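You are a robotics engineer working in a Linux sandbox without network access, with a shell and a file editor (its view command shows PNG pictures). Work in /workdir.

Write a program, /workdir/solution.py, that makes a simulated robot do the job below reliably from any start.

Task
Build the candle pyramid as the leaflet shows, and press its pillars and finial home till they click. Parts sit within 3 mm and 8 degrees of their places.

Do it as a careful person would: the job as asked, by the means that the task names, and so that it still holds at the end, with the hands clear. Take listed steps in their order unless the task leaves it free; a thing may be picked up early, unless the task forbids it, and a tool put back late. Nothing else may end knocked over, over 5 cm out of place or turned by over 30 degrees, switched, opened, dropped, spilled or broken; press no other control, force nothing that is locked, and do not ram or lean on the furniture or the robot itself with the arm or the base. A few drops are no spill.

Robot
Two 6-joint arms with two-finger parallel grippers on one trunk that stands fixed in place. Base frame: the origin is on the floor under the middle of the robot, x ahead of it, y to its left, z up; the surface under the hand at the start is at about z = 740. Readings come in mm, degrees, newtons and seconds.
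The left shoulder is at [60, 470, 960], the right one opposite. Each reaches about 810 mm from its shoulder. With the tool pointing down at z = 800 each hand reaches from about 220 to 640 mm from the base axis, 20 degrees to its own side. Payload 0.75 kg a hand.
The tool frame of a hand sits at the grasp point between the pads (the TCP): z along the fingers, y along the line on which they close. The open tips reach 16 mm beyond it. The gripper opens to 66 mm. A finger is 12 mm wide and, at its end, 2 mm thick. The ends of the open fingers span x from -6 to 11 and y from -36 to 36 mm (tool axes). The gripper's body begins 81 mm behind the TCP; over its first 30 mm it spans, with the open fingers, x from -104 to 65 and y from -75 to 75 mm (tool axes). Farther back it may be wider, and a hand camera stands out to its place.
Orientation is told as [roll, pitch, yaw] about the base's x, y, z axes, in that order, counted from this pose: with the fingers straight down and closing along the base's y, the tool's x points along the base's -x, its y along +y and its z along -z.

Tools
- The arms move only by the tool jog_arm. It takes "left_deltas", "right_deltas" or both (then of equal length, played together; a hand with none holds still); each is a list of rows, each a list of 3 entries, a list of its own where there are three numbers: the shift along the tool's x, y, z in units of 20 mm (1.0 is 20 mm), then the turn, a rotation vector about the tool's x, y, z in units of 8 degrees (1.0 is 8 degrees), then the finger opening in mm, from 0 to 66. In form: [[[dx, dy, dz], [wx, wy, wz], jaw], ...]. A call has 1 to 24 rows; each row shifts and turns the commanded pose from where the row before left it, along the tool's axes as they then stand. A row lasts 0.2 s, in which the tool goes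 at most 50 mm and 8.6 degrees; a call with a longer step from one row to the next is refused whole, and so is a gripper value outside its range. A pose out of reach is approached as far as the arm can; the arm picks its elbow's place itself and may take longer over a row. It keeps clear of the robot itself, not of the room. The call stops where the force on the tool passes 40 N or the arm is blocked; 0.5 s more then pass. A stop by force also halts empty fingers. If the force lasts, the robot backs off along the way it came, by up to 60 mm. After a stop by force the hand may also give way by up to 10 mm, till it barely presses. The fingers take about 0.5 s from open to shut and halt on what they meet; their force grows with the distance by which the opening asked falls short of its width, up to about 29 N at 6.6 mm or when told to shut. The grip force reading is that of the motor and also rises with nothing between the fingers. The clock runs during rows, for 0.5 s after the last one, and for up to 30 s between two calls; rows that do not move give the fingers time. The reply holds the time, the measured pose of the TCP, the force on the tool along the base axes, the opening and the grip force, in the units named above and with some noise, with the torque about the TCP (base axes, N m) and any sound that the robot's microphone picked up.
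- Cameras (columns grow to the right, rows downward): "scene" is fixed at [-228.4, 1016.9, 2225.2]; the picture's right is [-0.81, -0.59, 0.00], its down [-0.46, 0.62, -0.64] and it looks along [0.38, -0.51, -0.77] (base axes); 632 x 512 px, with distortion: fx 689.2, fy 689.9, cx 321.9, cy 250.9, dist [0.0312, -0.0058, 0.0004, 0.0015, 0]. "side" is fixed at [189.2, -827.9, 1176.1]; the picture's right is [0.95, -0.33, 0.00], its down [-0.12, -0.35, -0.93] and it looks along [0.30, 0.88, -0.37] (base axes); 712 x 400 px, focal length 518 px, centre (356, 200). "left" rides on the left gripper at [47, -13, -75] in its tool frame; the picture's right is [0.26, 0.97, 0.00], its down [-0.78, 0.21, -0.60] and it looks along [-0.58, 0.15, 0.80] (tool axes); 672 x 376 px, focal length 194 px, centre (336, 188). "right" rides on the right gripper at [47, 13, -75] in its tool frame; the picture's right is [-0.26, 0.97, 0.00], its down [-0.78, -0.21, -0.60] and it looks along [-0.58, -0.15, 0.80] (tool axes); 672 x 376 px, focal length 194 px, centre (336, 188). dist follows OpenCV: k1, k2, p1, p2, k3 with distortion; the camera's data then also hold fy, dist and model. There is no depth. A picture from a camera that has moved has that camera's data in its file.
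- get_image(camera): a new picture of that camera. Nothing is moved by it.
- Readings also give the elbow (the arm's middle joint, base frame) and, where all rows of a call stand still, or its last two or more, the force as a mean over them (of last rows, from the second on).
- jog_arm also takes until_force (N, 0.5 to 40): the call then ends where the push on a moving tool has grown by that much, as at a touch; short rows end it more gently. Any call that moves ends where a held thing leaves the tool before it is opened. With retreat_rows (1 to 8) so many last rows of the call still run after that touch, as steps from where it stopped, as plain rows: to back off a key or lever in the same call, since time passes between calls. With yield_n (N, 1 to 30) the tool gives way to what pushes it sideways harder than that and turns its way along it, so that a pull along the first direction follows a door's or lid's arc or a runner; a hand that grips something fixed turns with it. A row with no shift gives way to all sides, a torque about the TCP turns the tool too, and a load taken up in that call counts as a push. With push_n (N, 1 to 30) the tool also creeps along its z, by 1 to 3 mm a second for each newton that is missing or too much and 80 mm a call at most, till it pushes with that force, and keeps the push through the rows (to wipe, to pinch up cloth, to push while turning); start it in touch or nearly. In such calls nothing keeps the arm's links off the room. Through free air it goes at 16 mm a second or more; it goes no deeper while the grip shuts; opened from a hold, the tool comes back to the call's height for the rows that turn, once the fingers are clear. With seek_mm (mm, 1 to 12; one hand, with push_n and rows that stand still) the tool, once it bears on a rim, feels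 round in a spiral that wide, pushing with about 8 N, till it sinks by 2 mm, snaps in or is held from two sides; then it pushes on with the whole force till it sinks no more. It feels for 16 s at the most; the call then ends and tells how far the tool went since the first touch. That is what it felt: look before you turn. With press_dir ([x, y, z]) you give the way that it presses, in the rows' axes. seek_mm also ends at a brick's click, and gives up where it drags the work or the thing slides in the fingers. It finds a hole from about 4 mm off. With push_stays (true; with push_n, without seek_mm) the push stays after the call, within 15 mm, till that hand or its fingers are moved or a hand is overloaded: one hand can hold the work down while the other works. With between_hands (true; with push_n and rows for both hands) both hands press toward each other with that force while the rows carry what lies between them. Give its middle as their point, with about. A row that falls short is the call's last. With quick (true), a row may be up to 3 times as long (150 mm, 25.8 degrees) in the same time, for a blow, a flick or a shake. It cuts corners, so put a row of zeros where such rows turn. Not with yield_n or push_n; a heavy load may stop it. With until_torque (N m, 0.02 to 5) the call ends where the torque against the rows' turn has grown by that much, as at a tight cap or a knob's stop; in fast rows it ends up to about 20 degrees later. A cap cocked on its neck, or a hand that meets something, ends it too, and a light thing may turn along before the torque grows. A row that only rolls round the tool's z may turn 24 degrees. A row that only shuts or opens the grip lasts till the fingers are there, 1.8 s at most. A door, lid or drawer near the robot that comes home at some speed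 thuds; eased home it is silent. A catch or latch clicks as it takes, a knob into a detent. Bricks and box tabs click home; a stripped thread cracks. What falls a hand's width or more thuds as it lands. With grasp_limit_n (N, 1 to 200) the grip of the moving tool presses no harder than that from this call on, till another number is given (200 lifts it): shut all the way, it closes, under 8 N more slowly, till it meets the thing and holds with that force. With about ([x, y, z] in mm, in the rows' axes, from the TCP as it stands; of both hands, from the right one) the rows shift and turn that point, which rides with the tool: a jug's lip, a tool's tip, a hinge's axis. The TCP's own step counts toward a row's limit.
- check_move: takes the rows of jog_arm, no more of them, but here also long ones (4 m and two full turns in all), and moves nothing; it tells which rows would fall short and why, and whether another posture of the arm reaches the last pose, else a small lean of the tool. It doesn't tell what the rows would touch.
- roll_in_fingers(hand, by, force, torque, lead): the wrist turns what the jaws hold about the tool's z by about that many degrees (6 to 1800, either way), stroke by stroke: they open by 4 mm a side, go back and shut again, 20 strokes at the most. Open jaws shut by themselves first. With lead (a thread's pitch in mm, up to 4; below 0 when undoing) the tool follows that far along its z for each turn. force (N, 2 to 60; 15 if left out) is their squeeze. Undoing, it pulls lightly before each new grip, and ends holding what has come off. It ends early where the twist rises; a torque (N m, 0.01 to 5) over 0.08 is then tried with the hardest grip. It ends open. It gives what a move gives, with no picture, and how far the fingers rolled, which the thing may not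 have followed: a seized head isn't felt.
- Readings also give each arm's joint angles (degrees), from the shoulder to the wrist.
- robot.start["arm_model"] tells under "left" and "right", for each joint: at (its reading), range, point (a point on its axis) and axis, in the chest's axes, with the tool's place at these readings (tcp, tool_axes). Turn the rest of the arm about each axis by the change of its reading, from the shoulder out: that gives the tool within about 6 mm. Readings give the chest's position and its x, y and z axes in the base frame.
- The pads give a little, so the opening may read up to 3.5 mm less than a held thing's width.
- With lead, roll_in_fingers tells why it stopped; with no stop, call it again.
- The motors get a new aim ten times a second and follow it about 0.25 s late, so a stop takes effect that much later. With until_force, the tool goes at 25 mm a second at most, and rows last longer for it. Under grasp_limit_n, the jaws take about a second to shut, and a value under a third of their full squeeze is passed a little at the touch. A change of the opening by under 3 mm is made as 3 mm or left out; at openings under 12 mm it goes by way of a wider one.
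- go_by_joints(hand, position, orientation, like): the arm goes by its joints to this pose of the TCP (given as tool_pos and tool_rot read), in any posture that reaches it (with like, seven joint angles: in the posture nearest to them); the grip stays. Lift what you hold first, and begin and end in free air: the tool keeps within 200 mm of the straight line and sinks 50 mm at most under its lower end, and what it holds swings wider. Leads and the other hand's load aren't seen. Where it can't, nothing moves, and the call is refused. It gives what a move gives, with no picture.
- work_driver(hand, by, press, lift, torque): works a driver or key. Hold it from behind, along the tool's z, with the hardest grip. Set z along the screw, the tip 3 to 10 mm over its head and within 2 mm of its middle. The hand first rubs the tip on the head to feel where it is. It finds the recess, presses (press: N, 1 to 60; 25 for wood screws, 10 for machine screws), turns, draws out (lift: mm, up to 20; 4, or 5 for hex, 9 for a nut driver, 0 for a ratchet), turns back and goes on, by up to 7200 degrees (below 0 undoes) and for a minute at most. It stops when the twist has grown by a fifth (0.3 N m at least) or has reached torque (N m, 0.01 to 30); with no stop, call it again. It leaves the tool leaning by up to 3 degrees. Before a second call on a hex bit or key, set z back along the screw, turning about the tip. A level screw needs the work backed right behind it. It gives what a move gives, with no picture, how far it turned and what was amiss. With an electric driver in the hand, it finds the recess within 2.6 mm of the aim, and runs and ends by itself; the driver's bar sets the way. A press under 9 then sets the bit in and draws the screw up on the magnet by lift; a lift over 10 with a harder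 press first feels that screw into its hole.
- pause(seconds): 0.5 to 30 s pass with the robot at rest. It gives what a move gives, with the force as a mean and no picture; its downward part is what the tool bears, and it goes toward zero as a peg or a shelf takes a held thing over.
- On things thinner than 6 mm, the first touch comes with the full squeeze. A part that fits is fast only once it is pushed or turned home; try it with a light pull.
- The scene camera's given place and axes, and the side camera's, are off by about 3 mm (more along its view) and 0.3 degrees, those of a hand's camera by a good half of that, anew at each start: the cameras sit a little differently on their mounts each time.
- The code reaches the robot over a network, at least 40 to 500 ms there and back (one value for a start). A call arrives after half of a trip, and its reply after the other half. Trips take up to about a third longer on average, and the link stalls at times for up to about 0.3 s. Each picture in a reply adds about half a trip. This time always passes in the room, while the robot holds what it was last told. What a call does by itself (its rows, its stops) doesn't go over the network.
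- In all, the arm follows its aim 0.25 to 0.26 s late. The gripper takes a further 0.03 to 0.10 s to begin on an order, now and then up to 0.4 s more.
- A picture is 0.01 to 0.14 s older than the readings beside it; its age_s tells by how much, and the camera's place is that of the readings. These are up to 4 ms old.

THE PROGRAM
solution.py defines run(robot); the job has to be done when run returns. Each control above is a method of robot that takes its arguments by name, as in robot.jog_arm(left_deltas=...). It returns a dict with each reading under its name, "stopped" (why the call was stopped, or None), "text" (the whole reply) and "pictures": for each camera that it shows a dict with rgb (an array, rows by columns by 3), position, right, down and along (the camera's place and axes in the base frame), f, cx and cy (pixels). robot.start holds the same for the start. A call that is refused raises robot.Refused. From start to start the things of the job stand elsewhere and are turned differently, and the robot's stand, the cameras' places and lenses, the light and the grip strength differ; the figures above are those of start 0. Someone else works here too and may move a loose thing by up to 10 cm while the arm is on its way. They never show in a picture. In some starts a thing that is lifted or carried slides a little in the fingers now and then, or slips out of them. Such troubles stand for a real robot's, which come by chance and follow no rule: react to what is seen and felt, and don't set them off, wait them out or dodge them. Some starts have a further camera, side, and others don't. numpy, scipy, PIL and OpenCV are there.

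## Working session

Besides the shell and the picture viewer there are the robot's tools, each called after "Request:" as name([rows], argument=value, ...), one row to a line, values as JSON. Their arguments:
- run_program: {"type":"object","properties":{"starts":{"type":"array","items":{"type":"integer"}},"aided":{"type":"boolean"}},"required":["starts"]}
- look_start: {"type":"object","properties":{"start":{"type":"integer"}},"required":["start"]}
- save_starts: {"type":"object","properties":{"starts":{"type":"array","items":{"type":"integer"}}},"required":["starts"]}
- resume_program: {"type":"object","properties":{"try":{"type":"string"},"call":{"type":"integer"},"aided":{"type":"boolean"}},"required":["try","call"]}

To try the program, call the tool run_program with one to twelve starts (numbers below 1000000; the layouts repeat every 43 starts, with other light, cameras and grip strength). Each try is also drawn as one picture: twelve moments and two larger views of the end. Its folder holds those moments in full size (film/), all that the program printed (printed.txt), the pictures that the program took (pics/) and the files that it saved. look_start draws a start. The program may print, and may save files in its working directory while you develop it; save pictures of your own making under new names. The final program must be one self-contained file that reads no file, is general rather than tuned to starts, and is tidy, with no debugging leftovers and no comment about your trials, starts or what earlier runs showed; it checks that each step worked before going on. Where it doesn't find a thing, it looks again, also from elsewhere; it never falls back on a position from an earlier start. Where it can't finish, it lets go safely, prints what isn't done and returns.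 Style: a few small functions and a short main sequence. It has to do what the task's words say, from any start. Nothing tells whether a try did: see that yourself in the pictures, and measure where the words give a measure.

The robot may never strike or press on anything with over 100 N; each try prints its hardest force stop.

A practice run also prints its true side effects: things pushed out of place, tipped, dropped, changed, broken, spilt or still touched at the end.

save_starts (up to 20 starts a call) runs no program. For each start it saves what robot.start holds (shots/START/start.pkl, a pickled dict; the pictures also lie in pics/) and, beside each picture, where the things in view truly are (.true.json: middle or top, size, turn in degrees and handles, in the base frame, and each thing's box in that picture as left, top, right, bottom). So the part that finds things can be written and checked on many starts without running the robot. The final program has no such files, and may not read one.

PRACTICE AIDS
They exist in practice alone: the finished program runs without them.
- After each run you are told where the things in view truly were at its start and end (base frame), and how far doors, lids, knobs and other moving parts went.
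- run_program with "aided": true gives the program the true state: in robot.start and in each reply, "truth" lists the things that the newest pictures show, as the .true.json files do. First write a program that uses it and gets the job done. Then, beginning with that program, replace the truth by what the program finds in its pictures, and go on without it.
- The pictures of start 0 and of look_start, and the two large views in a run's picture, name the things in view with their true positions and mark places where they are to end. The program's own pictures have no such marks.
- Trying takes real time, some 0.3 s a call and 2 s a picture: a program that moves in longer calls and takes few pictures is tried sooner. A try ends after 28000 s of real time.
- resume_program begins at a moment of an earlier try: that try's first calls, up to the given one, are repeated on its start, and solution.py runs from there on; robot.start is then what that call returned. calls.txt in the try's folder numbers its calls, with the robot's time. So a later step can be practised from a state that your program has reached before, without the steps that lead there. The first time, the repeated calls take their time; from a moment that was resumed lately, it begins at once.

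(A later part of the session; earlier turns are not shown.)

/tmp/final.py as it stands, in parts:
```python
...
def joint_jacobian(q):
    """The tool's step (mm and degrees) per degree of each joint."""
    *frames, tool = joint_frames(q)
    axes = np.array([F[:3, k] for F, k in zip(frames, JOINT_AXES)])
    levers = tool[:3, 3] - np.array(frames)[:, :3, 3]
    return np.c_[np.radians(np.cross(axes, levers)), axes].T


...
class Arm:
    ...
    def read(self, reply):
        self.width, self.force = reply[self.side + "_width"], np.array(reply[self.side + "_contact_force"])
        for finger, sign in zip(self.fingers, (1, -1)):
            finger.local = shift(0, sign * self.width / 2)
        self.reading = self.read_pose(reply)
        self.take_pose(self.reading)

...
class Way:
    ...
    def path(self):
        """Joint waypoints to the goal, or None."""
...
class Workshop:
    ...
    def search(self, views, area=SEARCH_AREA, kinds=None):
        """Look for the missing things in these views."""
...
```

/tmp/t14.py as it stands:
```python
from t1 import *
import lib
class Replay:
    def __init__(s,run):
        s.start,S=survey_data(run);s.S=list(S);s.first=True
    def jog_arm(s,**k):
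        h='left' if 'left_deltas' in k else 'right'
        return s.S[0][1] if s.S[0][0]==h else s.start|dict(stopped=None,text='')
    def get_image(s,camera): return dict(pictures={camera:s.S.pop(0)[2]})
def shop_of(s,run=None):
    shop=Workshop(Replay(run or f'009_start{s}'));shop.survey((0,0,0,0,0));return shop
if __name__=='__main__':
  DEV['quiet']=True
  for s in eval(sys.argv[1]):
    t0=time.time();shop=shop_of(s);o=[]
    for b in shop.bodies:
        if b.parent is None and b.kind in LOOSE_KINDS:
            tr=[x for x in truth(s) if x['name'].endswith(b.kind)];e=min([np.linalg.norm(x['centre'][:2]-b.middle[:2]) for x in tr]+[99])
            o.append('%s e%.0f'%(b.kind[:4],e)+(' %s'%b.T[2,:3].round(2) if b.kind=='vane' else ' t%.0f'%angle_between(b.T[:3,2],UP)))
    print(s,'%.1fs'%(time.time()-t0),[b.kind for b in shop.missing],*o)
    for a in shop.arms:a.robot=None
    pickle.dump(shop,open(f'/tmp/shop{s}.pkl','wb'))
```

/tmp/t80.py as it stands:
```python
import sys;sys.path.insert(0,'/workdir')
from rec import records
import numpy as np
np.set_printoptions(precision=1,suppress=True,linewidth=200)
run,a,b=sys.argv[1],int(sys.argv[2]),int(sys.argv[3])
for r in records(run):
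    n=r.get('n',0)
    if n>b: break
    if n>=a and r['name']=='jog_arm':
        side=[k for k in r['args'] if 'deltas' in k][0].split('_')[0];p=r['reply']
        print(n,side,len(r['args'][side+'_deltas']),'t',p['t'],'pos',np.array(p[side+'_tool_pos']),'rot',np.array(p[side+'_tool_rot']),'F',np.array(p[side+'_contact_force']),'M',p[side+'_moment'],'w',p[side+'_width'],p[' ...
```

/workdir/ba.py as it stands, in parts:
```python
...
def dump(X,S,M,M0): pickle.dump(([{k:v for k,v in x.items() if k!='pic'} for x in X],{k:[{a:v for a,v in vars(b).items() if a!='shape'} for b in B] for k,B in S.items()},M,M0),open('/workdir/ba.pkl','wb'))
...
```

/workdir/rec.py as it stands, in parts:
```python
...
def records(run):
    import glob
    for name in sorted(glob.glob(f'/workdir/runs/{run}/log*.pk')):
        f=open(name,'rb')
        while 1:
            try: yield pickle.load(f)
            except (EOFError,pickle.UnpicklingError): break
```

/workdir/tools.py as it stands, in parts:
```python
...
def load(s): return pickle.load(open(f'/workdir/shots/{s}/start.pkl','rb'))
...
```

```bash
cd /workdir; for f in runs/0{1[7-9],2[0-4]}_start*/out.txt; do awk -v f=$f '/PLAN toadstool/{p=$0} /width/{if(p!=""){sub(/^\[[^]]*\]/,"",p); sub(/\[[^]]*\]$/,"",p); print substr(f,6,12), p, $(NF-1), $NF; p=""}}' $f; done | sed 's/PLAN toadstool//' | awk '{$1=$1};1' | sort -t'[' -k2 | cut -c1-100 | head -120; grep -n -A6 '"toadstool"' src/p3_parts.txt | head -20; grep -n '"finger"' -A4 src/p3_parts.txt
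```

```text
024_start453 right 5.4 [ 0. -0. 22.] [-0.51 0.15 -0.85] 21.3 16
019_start398 right 3.99 [ 0. -0. 22.] [-0.59 0.01 -0.81] 21.1 16
019_start398 right 1.41 [ 0. -0. 22.] [-0.59 0.01 -0.81] 21.5 16
019_start414 right 0.81 [ 0. -0. 34.] [ 0.07 0.46 -0.88] 23.5 24
024_start444 right 0.9 [ 0. -0. 34.] [ 0.11 0.46 -0.88] 23.6 24
019_start389 right 0.87 [ 0. -0. 34.] [ 0.23 0.41 -0.88] 23.1 24
019_start396 right 0.85 [ 0. -0. 34.] [ 0.34 -0.32 -0.88] 23.0 24
020_start435 right 0.86 [ 0. -0. 34.] [ 0.35 -0.31 -0.88] 23.4 24
020_start437 right 0.91 [ 0. -0. 34.] [-0.1 0.46 -0.88] 23.3 24
024_start453 right 7.88 [ 0. -0. 34.] [-0.51 0.16 -0.85] 23.1 24
019_start398 right 6.46 [ 0. -0. 34.] [-0.59 -0. -0.81] 23.3 24
024_start453 right 2.77 [ 0. 0. 22.] [-0.53 -0. -0.85] 21.3 16
024_start453 right 4.1 [ 0. 0. 22.] [-0.83 0.24 -0.5 ] 23.1 16
024_start453 right 3.15 [ 0. 0. 22.] [-0.84 -0.21 -0.5 ] 23.4 16
019_start410 right 7.31 [ 0. 0. 22.] [-0.86 -0.12 -0.5 ] 23.0 24
024_start453 right 10.29 [ 0. 0. 22.] [-0.87 0.02 -0.5 ] 23.4 24
024_start443 right 0.85 [ 0. 0. 34.] [ 0.06 0.47 -0.88] 23.1 24
020_start432 right 0.86 [ 0. 0. 34.] [ 0.1 0.46 -0.88] 23.6 24
024_start452 right 0.84 [ 0. 0. 34.] [ 0.14 0.45 -0.88] 23.5 24
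019_start401 right 0.97 [ 0. 0. 34.] [ 0.16 0.44 -0.88] 23.5 24
024_start445 right 0.91 [ 0. 0. 34.] [ 0.19 0.43 -0.88] 23.2 24
019_start405 right 0.9 [ 0. 0. 34.] [ 0.2 -0.42 -0.88] 23.4 24
024_start449 right 0.89 [ 0. 0. 34.] [ 0.25 0.32 -0.91] 23.4 24
020_start439 right 0.89 [ 0. 0. 34.] [ 0.32 -0.25 -0.91] 23.4 24
020_start433 right 0.93 [ 0. 0. 34.] [ 0.38 -0.28 -0.88] 23.4 24
024_start446 right 0.88 [ 0. 0. 34.] [ 0.41 -0.23 -0.88] 23.3 24
020_start434 right 0.94 [ 0. 0. 34.] [ 0.43 -0.2 -0.88] 23.1 24
024_start453 right 1.54 [ 0. 0. 34.] [-0.51 0.14 -0.85] 23.1 24
019_start410 right 2.32 [ 0. 0. 34.] [-0.62 -0.16 -0.77] 23.0 24
024_start453 right 6.56 [-0. -0. 22.] [-0.63 -0.14 -0.77] 21.7 16
020_start436 right 0.95 [-0. -0. 34.] [ 0.03 0.41 -0.91] 23.2 24
019_start409 right 0.89 [-0. -0. 34.] [ 0.13 0.45 -0.88] 23.5 24
019_start424 right 0.93 [-0. -0. 34.] [ 0.14 0.45 -0.88] 23.2 24
024_start448 right 0.98 [-0. -0. 34.] [ 0.15 -0.38 -0.91] 23.4 24
020_start438 right 1.04 [-0. -0. 34.] [ 0.19 -0.29 -0.94] 23.6 24
024_start447 right 1.01 [-0. -0. 34.] [ 0.2 -0.28 -0.94] 23.4 24
024_start451 right 1.07 [-0. -0. 34.] [ 0.22 -0.26 -0.94] 23.5 24
020_start430 right 0.91 [-0. -0. 34.] [ 0.36 -0.3 -0.88] 23.3 24
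019_start417 right 0.77 [-0. -0. 34.] [ 0.44 -0.16 -0.88] 23.3 24
020_start441 right 1.24 [-0. -0. 34.] [-0.64 -0.01 -0.77] 23.0 24
024_start450 right 0.95 [-0. 0. 34.] [ 0.03 0.41 -0.91] 23.2 24
024_start442 right 1.06 [-0. 0. 34.] [ 0.05 0.4 -0.91] 23.4 24
019_start428 right 1.04 [-0. 0. 34.] [ 0.14 -0.31 -0.94] 23.7 24
020_start431 right 0.89 [-0. 0. 34.] [ 0.25 -0.23 -0.94] 23.5 24
019_start422 right 0.88 [-0. 0. 34.] [ 0.39 -0.26 -0.88] 23.2 24
020_start440 right 1.14 [-0. 0. 34.] [ 0.42 -0.32 -0.85] 23.2 24
24:    "toadstool": rod(WOOD, 0, 9, 3.5) + rod(WHITE, 8.7~, 31, 8~)
25-    + turned(RED, (30.2~, 12.4~), (34, 12.5~), (40, 10.3~), (43, 7.7~), (45, 2)),
26-    "snowman": rod(WOOD, 0, 9, 3.5) + turned(WHITE, (9.1~, 7.3~), (13, 10.8~), (19, 11.2~), (25, 11.1~), (30, 6))
27-    + turned(WHITE, (29, 5.5), (32, 7.4~), (37, 8.3~), (42.5, 7.5~)) + rod(BLACK, 42, 44.1~, 8.7~) + rod(BLACK, 43, 52.1~, 5.4~),
28-    "candle": turned(RED, (0, 6.9), (62.8~, 6.9), (69.6~, 1.5)),
29-    "pillar": rod(WOOD, 0, 14, 4) + rod(WOOD, 13, 25~, 8) + rod(RED, 17, 20.5, 8.2)
30-    + turned(WOOD, (24, 6.1~), (45, 7.5~), (82, 5.8~))
55:    "finger": stack(BLACK, (-37, -19.4~, 19.2~, 4.7~, 27~), (-10, -9.4~, 14.5~, 2~, 15.5~), (15.6~, -0.3~, 9.2~, -0.6~, 1.3~))
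56-    + stack(BLACK, (-75, -23, 24, 8, 24), (-56, -25, 21, 6.3, 24), (-37, -19.6, 19, 5, 24))
57-    + copies(rod(BLACK, 4, 24.8~, 9~), [shift(19.1~, 0, -48.6~) @ turn("x", -90)]),
58-}
```

```bash
cd /workdir; cat > /tmp/t82.py <<'E'
import glob,re,numpy as np,collections
S=collections.defaultdict(list)
for f in sorted(glob.glob('/workdir/runs/0[12]*_start*/out.txt')):
    run=f.split('/')[3]
    if int(run[:3])<18: continue
    L=open(f).read().split('\n');kind=''
    for i,l in enumerate(L):
        if ' near ' in l: kind=l.split('near')[1].split()[0]
        m=re.search(r'width (\S+) (\S+)$',l)
        if m and 'push' not in l and len(m[2])<5:
            S[kind,float(m[2])].append(float(m[1]))
for k in sorted(S):
    w=np.array(S[k]);print(k,len(w),np.percentile(w,[0,5,50,95,100]).round(1),'off>3.5:',(np.abs(w+1-k[1])>3.5).sum())
E
python3 /tmp/t82.py; for f in runs/0{1[8-9],2[0-4]}_start*/out.txt; do grep TROUBLE $f | cut -d']' -f2 | sed 's/ TROUBLE //; s/[0-9]//g' | cut -c1-60; done | sort | uniq -c | sort -rn | head -50
```

```text
('base', 21.4) 52 [20.  20.2 21.4 21.7 21.8] off>3.5: 0
('candle', 13.8) 144 [12.2 12.2 12.5 12.6 12.8] off>3.5: 0
('finial', 10.6) 19 [ 9.4  9.6  9.6 12.2 14.5] off>3.5: 1
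('finial', 14.6) 13 [12.8 12.9 13.1 13.7 13.9] off>3.5: 0
('finial', 15.6) 80 [14.2 14.2 14.3 14.6 14.8] off>3.5: 0
('fir', 18.2) 36 [18.  18.  18.3 18.6 18.7] off>3.5: 0
('hub', 54.2) 48 [51.7 51.7 52.4 52.8 52.8] off>3.5: 0
('pillar', 12.0) 1 [13.6 13.6 13.6 13.6 13.6] off>3.5: 0
('pillar', 15.2) 87 [13.3 13.4 13.6 13.8 13.8] off>3.5: 0
('snowman', 16.5) 15 [14.5 14.5 14.8 15.6 16.6] off>3.5: 0
('snowman', 22.0) 21 [20.  20.1 20.4 20.5 20.6] off>3.5: 0
('spindle', 7.4) 42 [6.3 6.4 6.5 6.7 6.7] off>3.5: 0
('toadstool', 16.0) 7 [21.1 21.2 21.5 23.3 23.4] off>3.5: 7
('toadstool', 24.0) 39 [23.  23.  23.3 23.6 23.7] off>3.5: 0
('turntable', 15.2) 43 [13.8 13.9 14.1 14.9 14.9] off>3.5: 0
('vane', 1.6) 60 [0.  0.9 1.  1.2 1.2] off>3.5: 0
('vane', 5.0) 279 [ 0.   3.7  3.9  4.1 13.3] off>3.5: 5
('vane', 10.0) 24 [8.6 8.7 8.8 9.  9.1] off>3.5: 0
('vane', 19.0) 20 [11.6 17.2 17.8 18.1 18.1] off>3.5: 1
('vane', 29.0) 23 [ 0.   0.  27.8 28.  28.1] off>3.5: 3
('vane', 34.0) 1 [4.1 4.1 4.1 4.1 4.1] off>3.5: 1
('yoke', 16.0) 42 [14.7 14.7 14.8 15.  15.2] off>3.5: 0
     28 vane  it isn't where it was
     16 vane  it didn't stay where it was put
     11 the click of finial  stopped in row  (left hand): the held t
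     10 vane  it has shifted in the fingers
      9 vane  the grip missed
      9 the base it didn't stay where it was put
      7 vane  the hands can't meet
      7 vane  stopped in row  (left hand): the force on the tool pas
      7 vane  no grip would do
      7 toadstool  the grip missed
      7 finial  it isn't where it was
      6 vane  it slipped out of the fingers
      6 finial  the hub isn't where it was
      5 vane  it lies the other way round
      5 the click of finial  it isn't where it was
      4 vane  out of reach
      4 vane  its place has moved
      3 vane  the fingers are held up
      3 the click of finial  stopped in row  (right hand): the held 
      3 the click of finial  it didn't click
      3 finial  stopped in row  (left hand): the force on the tool p
      3 finial  it has shifted in the fingers
      2 vane  the hub isn't where it was
      2 vane  something is in the way
      2 vane  it doesn't sit right
      2 the click of pillar  it didn't click
      2 the base out of reach
      2 spindle  its place has moved
      1 yoke  its place has moved
      1 yoke  it doesn't go in
      1 vane  stopped in row  (right hand): the held thing left the 
      1 vane  stopped in row  (right hand): the force on the tool pa
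      1 vane  no free way
      1 turntable  the base isn't where it was
      1 turntable  stopped in row  (right hand): the held thing left
      1 turntable  it isn't where it was
      1 pillar  stopped in row  (right hand): the held thing left th
      1 pillar  it doesn't go in
      1 it isn't where it was
      1 hub  the spindle isn't where it was
      1 hub  its place has moved
      1 finial  the fingers are held up
      1 finial  out of reach
      1 finial  it lies the other way round
      1 finial  it didn't stay where it was put
```

```bash
cd /workdir; ls runs/024_start446 | head -30; ls runs/024_start446/pics | wc -l; ls runs/024_start446/pics | head -4; head -c 1500 runs/024_start446/calls.txt; df -h /workdir | tail -1; du -sh runs
```

```text
calls.txt
ck119.pkl
ck140.pkl
ck160.pkl
ck185.pkl
ck209.pkl
ck239.pkl
ck25.pkl
ck254.pkl
ck276.pkl
ck287.pkl
ck310.pkl
ck36.pkl
ck390.pkl
ck413.pkl
ck437.pkl
ck460.pkl
ck504.pkl
ck530.pkl
ck553.pkl
ck57.pkl
ck586.pkl
ck605.pkl
ck625.pkl
ck79.pkl
ck98.pkl
film
film.png
log00.pk
log01.pk
424
000_left.json
000_left.png
000_right.json
000_right.png
1 1.6 s jog_arm
2 3.0 s jog_arm
3 3.0 s get_image
4 4.5 s jog_arm
5 4.5 s get_image
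6 7.6 s jog_arm
7 7.6 s get_image
8 9.4 s jog_arm
9 9.5 s get_image
10 11.7 s jog_arm
11 11.8 s get_image
12 13.6 s jog_arm
13 13.7 s get_image
14 15.2 s jog_arm
15 15.3 s get_image
16 16.7 s jog_arm
17 16.8 s get_image
18 19.8 s jog_arm
19 19.8 s get_image
20 21.7 s jog_arm
21 21.7 s get_image
22 24.0 s jog_arm
23 24.0 s get_image
24 25.8 s jog_arm
25 25.9 s get_image
26 42.8 s jog_arm
27 42.8 s get_image
28 44.3 s jog_arm
29 44.3 s get_image
30 46.5 s jog_arm
31 47.6 s jog_arm
32 48.8 s jog_arm
33 51.6 s jog_arm
34 52.8 s jog_arm
35 53.9 s jog_arm
36 54.0 s get_image
37 60.6 s jog_arm
38 65.5 s jog_arm
39 65.6 s get_image
40 67.6 s jog_arm
41 67.6 s get_image
42 69.3 s jog_arm
43 70.5 s jog_arm
44 71.9 s jog_arm
45 72.0 s get_image
46 75.2 s jog_arm
47 75.3 s get_image
48 78.5 s jog_arm
49 78.5 s get_image
50 81.8 s jog_arm
51 81.9 s get_image
52 85.2 s jog_arm
53 86.4 s jog_arm
54 87.6 s jog_arm
55 89.6 s jog_arm
56 91.0 s jog_arm
57 91.0 s get_image
58 95.2 s jog_arm
59 95.3 s get_image
60 96.6 s jog_arm
61 96.7 s get_image
62 98.1 s jog_arm
63 99.2 s jog_arm
64 100.6 s jog_arm
65 100.7 s get_image
66 104.5 s jog_arm
67 104.6 s get_image
68 106.1 s jog_arm
69 106.2 s get_image
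70 107.5 s jog_arm
71 107.6 s get_image
72 109.3 s jog_arm
73 110.3 s jog_arm
74 111.3 s jog_arm
75 112.3 s jog_arm
76 113.5 s jog_arm
77 114.6 s jog_arm
78 116.0 s jog_arm
79 116.1 s get_image
80 121.6 s jog_arm
81 /dev/vda        252G   19G   63G  23% /
17G	runs
```

```bash
cd /workdir; cat /tmp/mock.py; cat /tmp/t19.py; cat lib.py; cat /tmp/ed.py
```

```text
from t14 import *
class Mock:
    """kinematic robot: follows its command exactly"""
    def __init__(s,shop):
        s.shop=shop;s.cmd={a.side:joint_frames(a.aim)[-1] for a in shop.arms};s.t=0;s.calls=0;s.pushing=False;s.head=0
    def jog_arm(s,**k):
        a=[a for a in s.shop.arms if a.side+'_deltas' in k][0];h=a.side
        q=a.q
        for d,w,o in k[h+'_deltas']:
            assert np.linalg.norm(d)<=2.5 and np.linalg.norm(w)*8<=8.6,(d,w)
            s.cmd[h]=s.cmd[h]@nudged(np.eye(4),np.r_[np.array(d)*20,np.array(w)*8]);s.t+=.2
            u=joint_solution(s.cmd[h]);mid,half=friction_band(u-friction_band(u)[0]);q=np.clip(q,u-mid-half,u-mid+half)
        s.t+=.8;s.calls+=1
        if s.pushing or (a.work and a.work.kind=='finial' and a.work.seat is not None and a.grip and len(k[h+'_deltas'])>1 and abs(a.tool.T[2,3]-a.work.T[2,3]-64.5)<1.5 and a.opening==5): q=a.q
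        T=shift(*SHOULDERS[h])@joint_frames(q)[-1]
        return {h+'_tool_pos':T[:3,3],h+'_tool_rot':Rotation.from_matrix(T[:3,:3]*[-1,1,-1]).as_euler('xyz',degrees=True),h+'_width':o if o else a.grip.width-1,h+'_contact_force':[0,0,0],'stopped':None,'text':'heard: snap' if s.pushing else ''}
    Refused=KeyboardInterrupt
class SC(dict):
    def get(s,k,d=None): return (100,.6)
class V: scores=SC();arm=None
def mockshop(s):
    shop=pickle.load(open(f'/tmp/shop{s}.pkl','rb'));M=Mock(shop)
    for a in shop.arms:
        a.robot=M;a.astray=False;a.work=None;a.slipped=False;a.setbacks=0;a.failures=[];a.palm=Body('palm',np.eye(4),a.tool);a.assume(a.joints_for(own_side(a,*SURVEY[-1])));a.trim*=0;a.aim=a.q+a.lead(a.q,0);M.cmd[a.side]=joint_frames(a.aim)[-1]
    def look(arm): M.t+=.7;return V()
    shop.look=look
    for b in shop.things+[f for a in shop.arms for f in a.fingers]: b.shape=SHAPES[b.kind]
    for b in shop.all('vane'): b.local=b.local@shift(1,0,-.9)
    return shop,M
_push=Arm.push_down
def pd(a,*x): a.robot.pushing=True;_push(a,*x);a.robot.pushing=False
Arm.push_down=pd
_lg=lib.let_go
def lg2(shop,arm,part):
    r=_lg(shop,arm,part)
    if part.parent is None and part.kind!='base': part.local=shift(0,0,3)@part.local
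    return r
lib.G['let_go']=lg2
V.scores=SC();Workshop.turn_round=lambda *a:False
Workshop.follow_spin=lambda *a:None
Workshop.look_again=lambda *a:None
def scatter(shop,seed,n):
    """new random poses for the finial, hub and n loose vanes"""
    rng=np.random.default_rng(seed);board=shop.one('left board');V_=shop.all('vane')
    for v,st in zip(V_,VANE_STANDS): shop.settle(v,board,board.T@st,(1,.5,.3,2,2,2))
    loose=[V_[i] for i in rng.choice(6,n,replace=False)]+[shop.one('finial')]
    for b in loose: shop.lose(b)
    for b in loose:
        ob=Obstacles([x for x in shop.bodies if x.kind!='left board'])
        while 1:
            P=[T for T in resting_poses(b.kind) if T[2,2]<.9];xy=apply(board.T,[rng.uniform(-215,90),rng.uniform(-130,150),0])[:2]
            T=shift(*xy,floor_heights(shop.bodies,xy[None])[0])@P[rng.integers(len(P))]
            if ob.distance(b.shape,T)>3 and shop.on_table(xy[None],25)[0] and Obstacles([board]).distance(b.shape,shift(0,0,1)@T)>0: break
        shop.settle(b,None,T,(1,1,1,2,2,2))
if __name__=='__main__':
    keep=sys.argv[2].split(',')
    def lg(*a):
        if a[0].strip() in keep: print('%.1f'%(time.time()-t0),*a)
    lib.G['log']=lg
    for s in eval(sys.argv[1]):
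        shop,M=mockshop(s%100)
        if s>=100: scatter(shop,s,s//100%5)
        t0=time.time();r=build(shop);print('==',s,r,'cpu %.0f sim %.0f calls %d'%(time.time()-t0,M.t,M.calls),shop.one('base').T[:2,3],flush=True)
from mock import *
keep=sys.argv[2].split(',')
def lg(*a):
    if a[0].strip() in keep: print('%.1f'%(time.time()-t0),*a)
lib.G["log"]=lg;lib.G["TRIES"]=6
for s in eval(sys.argv[1]):
    shop,M=mockshop(s%100)
    if s>=100: scatter(shop,s,s//100%5)
    t0=time.time();r=build(shop);print('==',s,r,'cpu %.0f sim %.0f calls %d'%(time.time()-t0,M.t,M.calls),shop.one('base').T[:2,3],flush=True)
import re,copy,collections,contextlib,math,numpy as np,cv2,json,os,itertools,functools,glob
from scipy.spatial.transform import Rotation
from scipy.spatial import cKDTree
cv2.setNumThreads(1)
G=globals()
def src(n): return open(os.environ.get('SRC','/workdir/src')+'/'+n).read()
def _ex(n): exec(compile(src(n).replace('~','') if n.endswith('txt') else src(n),'/workdir/src/'+n,'exec'),G)
for n in ('p1_geo.py','p2_shapes.py','p3_parts.txt'): _ex(n)
SOLIDS['other finger']=mirrored(SOLIDS['finger'])
SHAPES={k:Shape(v) for k,v in SOLIDS.items()}
PIXEL_OFFSET=0.5
RGB=np.array([(150,172,150),(85,45,25),(205,175,105),(205,195,150),(200,195,188),(160,30,25),(25,80,35),(170,120,30),(45,30,15),(22,22,20)],float)
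LIGHTNESS=np.r_[np.log(RGB.mean(1)),5.0]
COLOURS=json.load(open('/workdir/colours.json'))
for n in sorted(os.listdir(os.environ.get('SRC','/workdir/src'))):
    if n>'p3z' and n.endswith('.py'): _ex(n)
COLOUR_FIT=colour_table()
if "lenient_table" in G: LENIENT_FIT=lenient_table()
DEV=dict(R=None,quiet=False)
def log(*a):
    R=DEV['R']
    if R: R.pr(*a)
    elif not DEV['quiet']: print(*a)
def dev_look(shop,arm,view,doubted):
    R=DEV['R']
    if R:
        R.note(what='look',side=arm.side,T=view.T.copy(),gain=arm.gain,bodies=[(b.kind,b.T.copy(),view.scores.get(b),b is arm.held) for b in shop.bodies+arm.fingers],q=arm.q.copy(),tool=arm.tool.T.copy())
        d=[(b.kind,int(view.scores[b][0]),round(float(view.scores[b][1]),2)) for b in doubted if 'finger' not in b.kind]
        if d: R.pr('   doubted',*d)
np.set_printoptions(precision=2,suppress=True,linewidth=200,legacy='1.25')
import pickle
def dev_follow(arm,error,heading,free):
    R=DEV['R']
    if R:
        R.note(what='go',side=arm.side,error=error,q=arm.q.copy(),aim=arm.aim.copy(),heading=heading,trim=arm.trim.copy(),free=free,held=arm.held and arm.held.kind)
        if free and (arm.astray or abs(error).max()>1.5): R.pr('  astray',error)
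def dev_step(shop,name):
    R=DEV['R'];log('STEP',name)
    if R:
        for a in shop.arms:a.robot=None
        pickle.dump(shop,open(f'ck{R.n}.pkl','wb'))
        for a in shop.arms:a.robot=R
def sub(p,*pairs):
    p='/workdir/src/'+p;s=open(p).read()
    for a,b in pairs:
        assert s.count(a)==1,(p,a,s.count(a))
        s=s.replace(a,b)
    open(p,'w').write(s)
def between(p,a,b,new):
    p='/workdir/src/'+p;s=open(p).read();i=s.index(a);j=s.index(b,i) if b else len(s)
    open(p,'w').write(s[:i]+new+s[j:])
```

```bash
cd /workdir; W=210 /tmp/lg 024 448 386 428 zzzz | cut -c1-230; python3 /tmp/t80.py 024_start448 390 413
```

```text
387 held (177, 0.63) [1.32 0.11 0.4 -0.42 0.85 0.08] 1.1 None
387 onward right 1.18 (5, array([6. , 0. , 12.5]), array([0.31, 0. , -0.95]), 25.0)
387 meeting 1.98 [319. 223. 947.] (array([-7., 6., 121., -54., 89., -133.]), array([-0.44, -0.76, -0.48])) (array([78., 53., 50., -71., 34., 21.]), array([0.66, 0.66, -0.34]))
390 held (177, 0.61) [0.04 0.03 0.1 0. -0.23 0.1] 1.1 None
392 near vane (128, 0.52) [22.28 30.09 2.58 2.3 0.67 -0.26]
394 near vane (157, 0.42) [14.21 9.68 1.85 0.87 0.6 -0.45]
395 close [2.22 -10.49 -0.02 0.6 -0.04 1.22]
396 close [2.39 -9.92 -0.31 0.6 0.01 0.69]
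397 close [2.31 -9.74 -0.05 0.61 0.13 0.85]
398 TROUBLE vane 1 the fingers are held up
401 STEP vane 1
401 onward right 1.18 (5, array([6. , 0. , 12.5]), array([0.31, 0. , -0.95]), 25.0)
401 meeting 1.97 [320. 163. 947.] (array([-18., 16., 107., -53., 93., -134.]), array([-0.61, -0.63, -0.48])) (array([81., 47., 61., -77., 49., 35.]), array([0.81, 0.47, -0.34]))
402 astray [0.61 1.52 -0.88 -0.35 0.22 -0.68]
404 moved? vane 188.0 0.38 -> 0.63 YES [2.86 -0.13 -2.8 -0.08 5.05 -0.12]
404 held (188, 0.62) [0.53 -0.06 -0.27 -0.14 5.5 -0.1] 1.1 None
406 near vane (140, 0.51) [35.65 20.04 -3.07 1.25 -0.56 -0.42]
408 near vane (153, 0.46) [18.55 9.56 0.57 1.23 -0.15 -0.16]
409 close [8.34 -10.51 8.33 1.03 0.87 0.94]
410 close [9.42 -9.83 7.89 0.89 1.23 0.33]
411 close [9.38 -9.72 7.83 0.91 1.21 1.08]
412 TROUBLE vane 1 the fingers are held up
415 STEP vane 1
415 onward right 1.18 (5, array([6. , 0. , 12.5]), array([0.31, 0. , -0.95]), 25.0)
415 meeting 2.22 [321. 102. 953.] (array([-24., 26., 103., -64., 93., -107.]), array([-0.65, -0.69, -0.31])) (array([83., 45., 66., -75., 64., 12.]), array([0.91, 0.24, -0.34]))
418 held (189, 0.63) [-0.18 -0.11 0.99 0. 1.3 0.17] 1.1 None
420 near vane (148, 0.55) [35.03 13.07 -6.14 0.96 0.18 0.]
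422 near vane (144, 0.45) [9.64 6.33 -2.94 0.8 -0.11 0.53]
423 close [-3.12 0.29 -3.92 0.08 -0.28 -0.03]
424 close [1.69 -1.51 1.2 0.46 0.23 0.26]
425 close [-3.46 -3.46 -2.59 0.08 -0.38 0.56]
426 width 4.3 5
391 right 22 t 623.4 pos [283.3 191.4 950.6] rot [-64.7 -26.5 121.3] F [-1.1 -2.4  1. ] M [-0.06, 0.01, -0.14] w 14.4 None []
393 right 3 t 625.6 pos [291.7 212.6 951.8] rot [-65.4 -27.9 121.9] F [-3.1 -9.4  1. ] M [0.02, -0.08, -0.02] w 14.8 None []
395 right 4 t 628.1 pos [298.5 225.  945. ] rot [-64.9 -27.8 122. ] F [-4.1 -9.9  0.4] M [0.03, -0.03, 0.03] w 14.4 None []
396 right 4 t 629.7 pos [298.9 225.3 945.5] rot [-64.8 -28.3 121.8] F [-1.2  8.6 -3.6] M [-0.02, 0.04, -0.15] w 14.0 None []
397 right 3 t 631.1 pos [298.9 225.  945.7] rot [-64.9 -28.2 122. ] F [-0.9  6.2 -3. ] M [0.04, 0.06, 0.07] w 14.0 None []
398 right 3 t 632.5 pos [299.2 225.  946.1] rot [-64.8 -28.3 122. ] F [-0.4  5.7 -4.7] M [0.04, -0.05, 0.04] w 14.0 None []
399 right 2 t 633.9 pos [299.  224.9 945.6] rot [-65.  -28.5 122. ] F [-0.6  8.7 -3.6] M [-0.03, 0.05, -0.18] w 18.7 None []
400 right 4 t 635.4 pos [279.3 201.4 956.1] rot [-65.2 -27.7 121.8] F [ 1.3  8.2 -1.6] M [0.02, 0.04, 0.1] w 19.1 None []
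401 left 3 t 636.8 pos [298.8 279.2 996.9] rot [ 61.7   4.  148.5] F [-0.2  0.  -2.4] M [0.0, -0.08, 0.09] w 1.1 None []
402 right 23 t 643.2 pos [ 297.  -494.2  988. ] rot [  1.9 -11.7  19. ] F [-0.1  0.1  0.3] M [-0.13, -0.08, 0.0] w 19.1 None []
403 left 3 t 644.8 pos [310.8 218.1 973.9] rot [ 61.8   5.1 133.8] F [-3.5  1.5  0.6] M [-0.03, 0.0, 0.02] w 1.1 None []
405 right 20 t 650.3 pos [275.1 139.7 958.2] rot [-65.9 -23.7 112.7] F [-0.7  0.5  1. ] M [0.0, -0.01, -0.14] w 15.1 None []
407 right 3 t 652.5 pos [292.9 150.7 954.2] rot [-66.3 -23.7 113. ] F [-3.  -6.3  2. ] M [0.0, -0.07, -0.12] w 15.1 None []
409 right 4 t 654.8 pos [296.4 164.5 951.1] rot [-66.5 -24.2 114.4] F [-4.7 -9.6  3.4] M [-0.02, -0.08, -0.18] w 15.1 None []
410 right 4 t 656.3 pos [296.7 165.5 952.1] rot [-66.7 -24.9 114.5] F [-4.1 -3.7  1.5] M [0.01, -0.02, -0.11] w 15.1 None []
411 right 5 t 658.1 pos [296.8 165.4 952. ] rot [-66.8 -24.2 114.8] F [-4.3 -5.9  2.1] M [0.07, -0.03, 0.14] w 15.1 None []
412 right 5 t 659.8 pos [297.2 165.5 953. ] rot [-67.  -25.  114.5] F [-3.8 -4.1  2. ] M [0.02, -0.08, 0.0] w 15.1 None []
413 right 2 t 661.0 pos [297.4 165.5 953. ] rot [-66.9 -24.9 114.5] F [-3.5 -5.5  2.1] M [0.02, -0.04, 0.04] w 20.2 None []
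```

```bash
cd /workdir; cat > /tmp/t83.py <<'E'
import sys;sys.path.insert(0,'/workdir')
from rec import records
import numpy as np,pickle,glob
out={}
for d in sorted(glob.glob('/workdir/runs/024_start*'))+sorted(glob.glob('/workdir/runs/020_start*')):
    run=d.split('/')[-1]
    out[run]=[r for r in records(run) if r['name']=='note' and r['what']=='go']
pickle.dump(out,open('/tmp/go.pkl','wb'))
E
time python3 /tmp/t83.py; cat > /tmp/t84.py <<'E'
import sys;sys.path.insert(0,'/workdir')
from lib import *
G_=pickle.load(open('/tmp/go.pkl','rb'))
rows=[]
for run,L in G_.items():
    for side in ('left','right'):
        S=[r for r in L if r['side']==side]
        for a,b in zip(S,S[1:]):
            if a['free'] and b['free'] and abs(a['error']).max()<1.5 and abs(b['error']).max()<1.5:
                rows.append((a,b,np.abs(b['q']-a['q']).max()))
print(len(rows))
for lo,hi in ((0,1),(1,3),(3,8),(8,200)):
    R=[(a,b) for a,b,d in rows if lo<=d<hi]
    print('move',lo,hi,len(R))
    for j in range(6):
        ea=np.array([a['error'][j] for a,b in R]);eb=np.array([b['error'][j] for a,b in R]);ha=np.array([a['heading'][j] for a,b in R]);hb=np.array([b['heading'][j] for a,b in R])
        s=''
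        for nm,m in (('same',ha*hb>.5),('rev',ha*hb<-.5)):
            if m.sum()>10:
                k=(ea[m]*eb[m]).sum()/(ea[m]**2).sum();s+=' %s n=%d sd %.3f k=%.2f -> %.3f  along %.3f'%(nm,m.sum(),eb[m].std(),k,(eb[m]-k*ea[m]).std(),(eb[m]*hb[m]).mean())
        print('  j',j,s)
E
python3 /tmp/t84.py
```

```text
6055
move 0 1 1912
  j 0  same n=938 sd 0.137 k=0.67 -> 0.086  along 0.061 rev n=396 sd 0.123 k=0.31 -> 0.115  along 0.031
  j 1  same n=975 sd 0.178 k=0.46 -> 0.148  along 0.018 rev n=642 sd 0.208 k=0.41 -> 0.188  along 0.060
  j 2  same n=981 sd 0.339 k=0.46 -> 0.293  along 0.094 rev n=773 sd 0.342 k=0.30 -> 0.320  along 0.042
  j 3  same n=853 sd 0.223 k=0.39 -> 0.203  along 0.032 rev n=742 sd 0.227 k=0.21 -> 0.220  along 0.006
  j 4  same n=1008 sd 0.279 k=0.26 -> 0.272  along 0.053 rev n=740 sd 0.285 k=0.22 -> 0.274  along 0.020
  j 5  same n=909 sd 0.262 k=0.41 -> 0.238  along 0.049 rev n=748 sd 0.268 k=0.25 -> 0.256  along 0.008
move 1 3 1747
  j 0  same n=735 sd 0.129 k=0.39 -> 0.115  along 0.026 rev n=446 sd 0.129 k=0.08 -> 0.127  along -0.006
  j 1  same n=1367 sd 0.199 k=0.37 -> 0.176  along -0.005 rev n=342 sd 0.231 k=0.21 -> 0.223  along 0.012
  j 2  same n=1163 sd 0.349 k=0.32 -> 0.323  along 0.003 rev n=516 sd 0.388 k=0.17 -> 0.381  along -0.041
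  j 3  same n=992 sd 0.258 k=0.36 -> 0.240  along 0.023 rev n=547 sd 0.241 k=0.17 -> 0.236  along -0.002
  j 4  same n=1505 sd 0.301 k=0.30 -> 0.283  along -0.020 rev n=233 sd 0.342 k=0.01 -> 0.342  along -0.059
  j 5  same n=973 sd 0.308 k=0.31 -> 0.291  along 0.031 rev n=597 sd 0.288 k=0.22 -> 0.277  along 0.011
move 3 8 692
  j 0  same n=242 sd 0.181 k=0.30 -> 0.171  along 0.042 rev n=219 sd 0.141 k=0.17 -> 0.136  along -0.017
  j 1  same n=471 sd 0.236 k=0.35 -> 0.211  along 0.015 rev n=211 sd 0.265 k=0.28 -> 0.246  along 0.020
  j 2  same n=351 sd 0.381 k=0.20 -> 0.366  along -0.038 rev n=331 sd 0.381 k=0.32 -> 0.350  along 0.020
  j 3  same n=357 sd 0.281 k=0.31 -> 0.261  along 0.026 rev n=251 sd 0.291 k=0.32 -> 0.273  along 0.040
  j 4  same n=501 sd 0.318 k=0.29 -> 0.297  along -0.082 rev n=177 sd 0.333 k=0.31 -> 0.314  along 0.016
  j 5  same n=382 sd 0.381 k=0.39 -> 0.343  along 0.005 rev n=254 sd 0.361 k=0.38 -> 0.328  along -0.002
move 8 200 1669
  j 0  same n=547 sd 0.294 k=0.02 -> 0.294  along 0.064 rev n=750 sd 0.269 k=0.11 -> 0.266  along -0.027
  j 1  same n=606 sd 0.348 k=-0.03 -> 0.348  along -0.055 rev n=1050 sd 0.316 k=0.02 -> 0.316  along 0.027
  j 2  same n=720 sd 0.407 k=-0.10 -> 0.405  along -0.042 rev n=936 sd 0.470 k=0.10 -> 0.468  along -0.014
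  j 3  same n=607 sd 0.281 k=0.11 -> 0.279  along 0.071 rev n=656 sd 0.297 k=-0.01 -> 0.297  along 0.026
  j 4  same n=545 sd 0.352 k=0.02 -> 0.352  along 0.080 rev n=1113 sd 0.340 k=-0.01 -> 0.340  along -0.005
  j 5  same n=652 sd 0.382 k=0.06 -> 0.382  along 0.088 rev n=706 sd 0.425 k=-0.02 -> 0.425  along 0.048
real	0m6.862s
user	0m1.781s
sys	0m2.482s
```

```bash
cd /workdir; cat > /tmp/t85.py <<'E'
import sys;sys.path.insert(0,'/workdir')
from lib import *
G_=pickle.load(open('/tmp/go.pkl','rb'))
for r in G_['024_start448']:
    if 391<=r['n']<=398 or 405<=r['n']<=411 or 419<=r['n']<=425: print(r['n'],r['side'],r['error'],r['heading'].round(1),(joint_jacobian(r['q'])@r['error'])[:3].round(1),r['trim'][0])
E
python3 /tmp/t85.py; python3 /tmp/sh.py 024 "[(448,392),(448,394),(448,406),(448,408)]" "(2,(60,330,170,530),2)"
```

```text
391 right [ 0.18 -0.84 -0.34 -0.32 -0.08  0.67] [-0.  1.  1. -1. -1.  1.] [-1.9  2.2 13.2] [-0.59  0.63 -0.12  0.59 -0.38 -0.63]
393 right [-0.3  -0.82  0.52  0.08 -0.13  0.59] [-1.  1. -1.  1. -1. -1.] [ 3.  -2.1  6.1] [-0.55  0.55 -0.19  0.53 -0.4  -0.55]
395 right [-0.63 -0.95  0.75 -0.54 -0.37  1.35] [-1.   1.  -1.   1.   0.7 -1. ] [ 7.  -3.   7.5] [-0.61  0.47 -0.11  0.55 -0.42 -0.47]
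396 right [-0.59 -1.01  0.94 -0.73 -0.3   1.05] [-1. -1.  1. -1. -1.  1.] [ 6.7 -3.4  7. ] [-0.69  0.39 -0.03  0.47 -0.5  -0.39]
397 right [-0.56 -0.82  0.58 -0.43 -0.1   0.89] [-1. -1.  1. -1. -1.  1.] [ 6.7 -3.1  6.8] [-0.77  0.31  0.05  0.39 -0.56 -0.31]
398 right [-0.5  -0.77  0.59 -0.68  0.01  1.06] [-1. -1.  1. -1. -1.  1.] [ 6.4 -3.1  6.4] [-0.85  0.23  0.13  0.31 -0.58 -0.23]
405 right [-0.4  -0.21 -0.54 -0.32  0.49  0.31] [-0.  1.  1. -1. -1.  1.] [ 5.6 -0.7  7.1] [-0.89  0.07  0.29  0.19 -0.61 -0.07]
407 right [-0.4  -0.02 -0.47 -0.6   0.04  0.8 ] [-1.  1. -1.  1. -1. -1.] [4.9 0.3 4.9] [-0.97  0.03  0.21  0.12 -0.53 -0.01]
409 right [-1.29  0.13 -0.41 -0.47  0.14  0.67] [-1.  1. -1.  1. -1. -1.] [15.  -4.1  2.5] [-1.04  0.02  0.13  0.04 -0.52  0.07]
410 right [-1.23  0.1  -0.36  0.01  0.4  -0.25] [-1.  1. -1. -1.  1.  1.] [14.7 -5.1  1.5] [-1.12  0.05  0.05 -0.04 -0.5   0.15]
411 right [-1.22  0.11 -0.37 -0.03  0.41  0.53] [-1.   1.  -1.   0.3  1.  -1. ] [14.6 -5.   1.6] [-1.2   0.07 -0.02 -0.04 -0.42  0.1 ]
419 right [ 0.06  0.21 -1.19  0.11  0.43 -0.28] [-0.  1.  1. -1. -1.  1.] [0.1 2.7 4.9] [-1.36  0.23 -0.25  0.15 -0.36 -0.  ]
421 right [ 0.58 -0.17  0.07 -0.05  0.17  0.68] [-1.   1.  -1.  -0.5 -1.  -1. ] [-5.6  1.7  1.6] [-1.35  0.27 -0.33  0.17 -0.28 -0.06]
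423 right [ 0.47  0.01 -0.19  0.05  0.2  -0.04] [-1.  1. -1. -1. -1.  1.] [-4.4  2.   1. ] [-1.27  0.24 -0.32  0.16 -0.24  0.02]
424 right [-0.15 -0.04  0.17 -0.57  0.16  0.6 ] [ 1.   0.3 -1.   1.   1.  -1. ] [ 2.1 -1.1  1. ] [-1.19  0.24 -0.35  0.17 -0.2   0.01]
425 right [ 0.23 -0.01 -0.77  0.29  0.01 -0.17] [-1.  -0.7  1.  -1.   1.   1. ] [-2.2  3.2  4. ] [-1.22  0.23 -0.32  0.09 -0.17  0.09]
```

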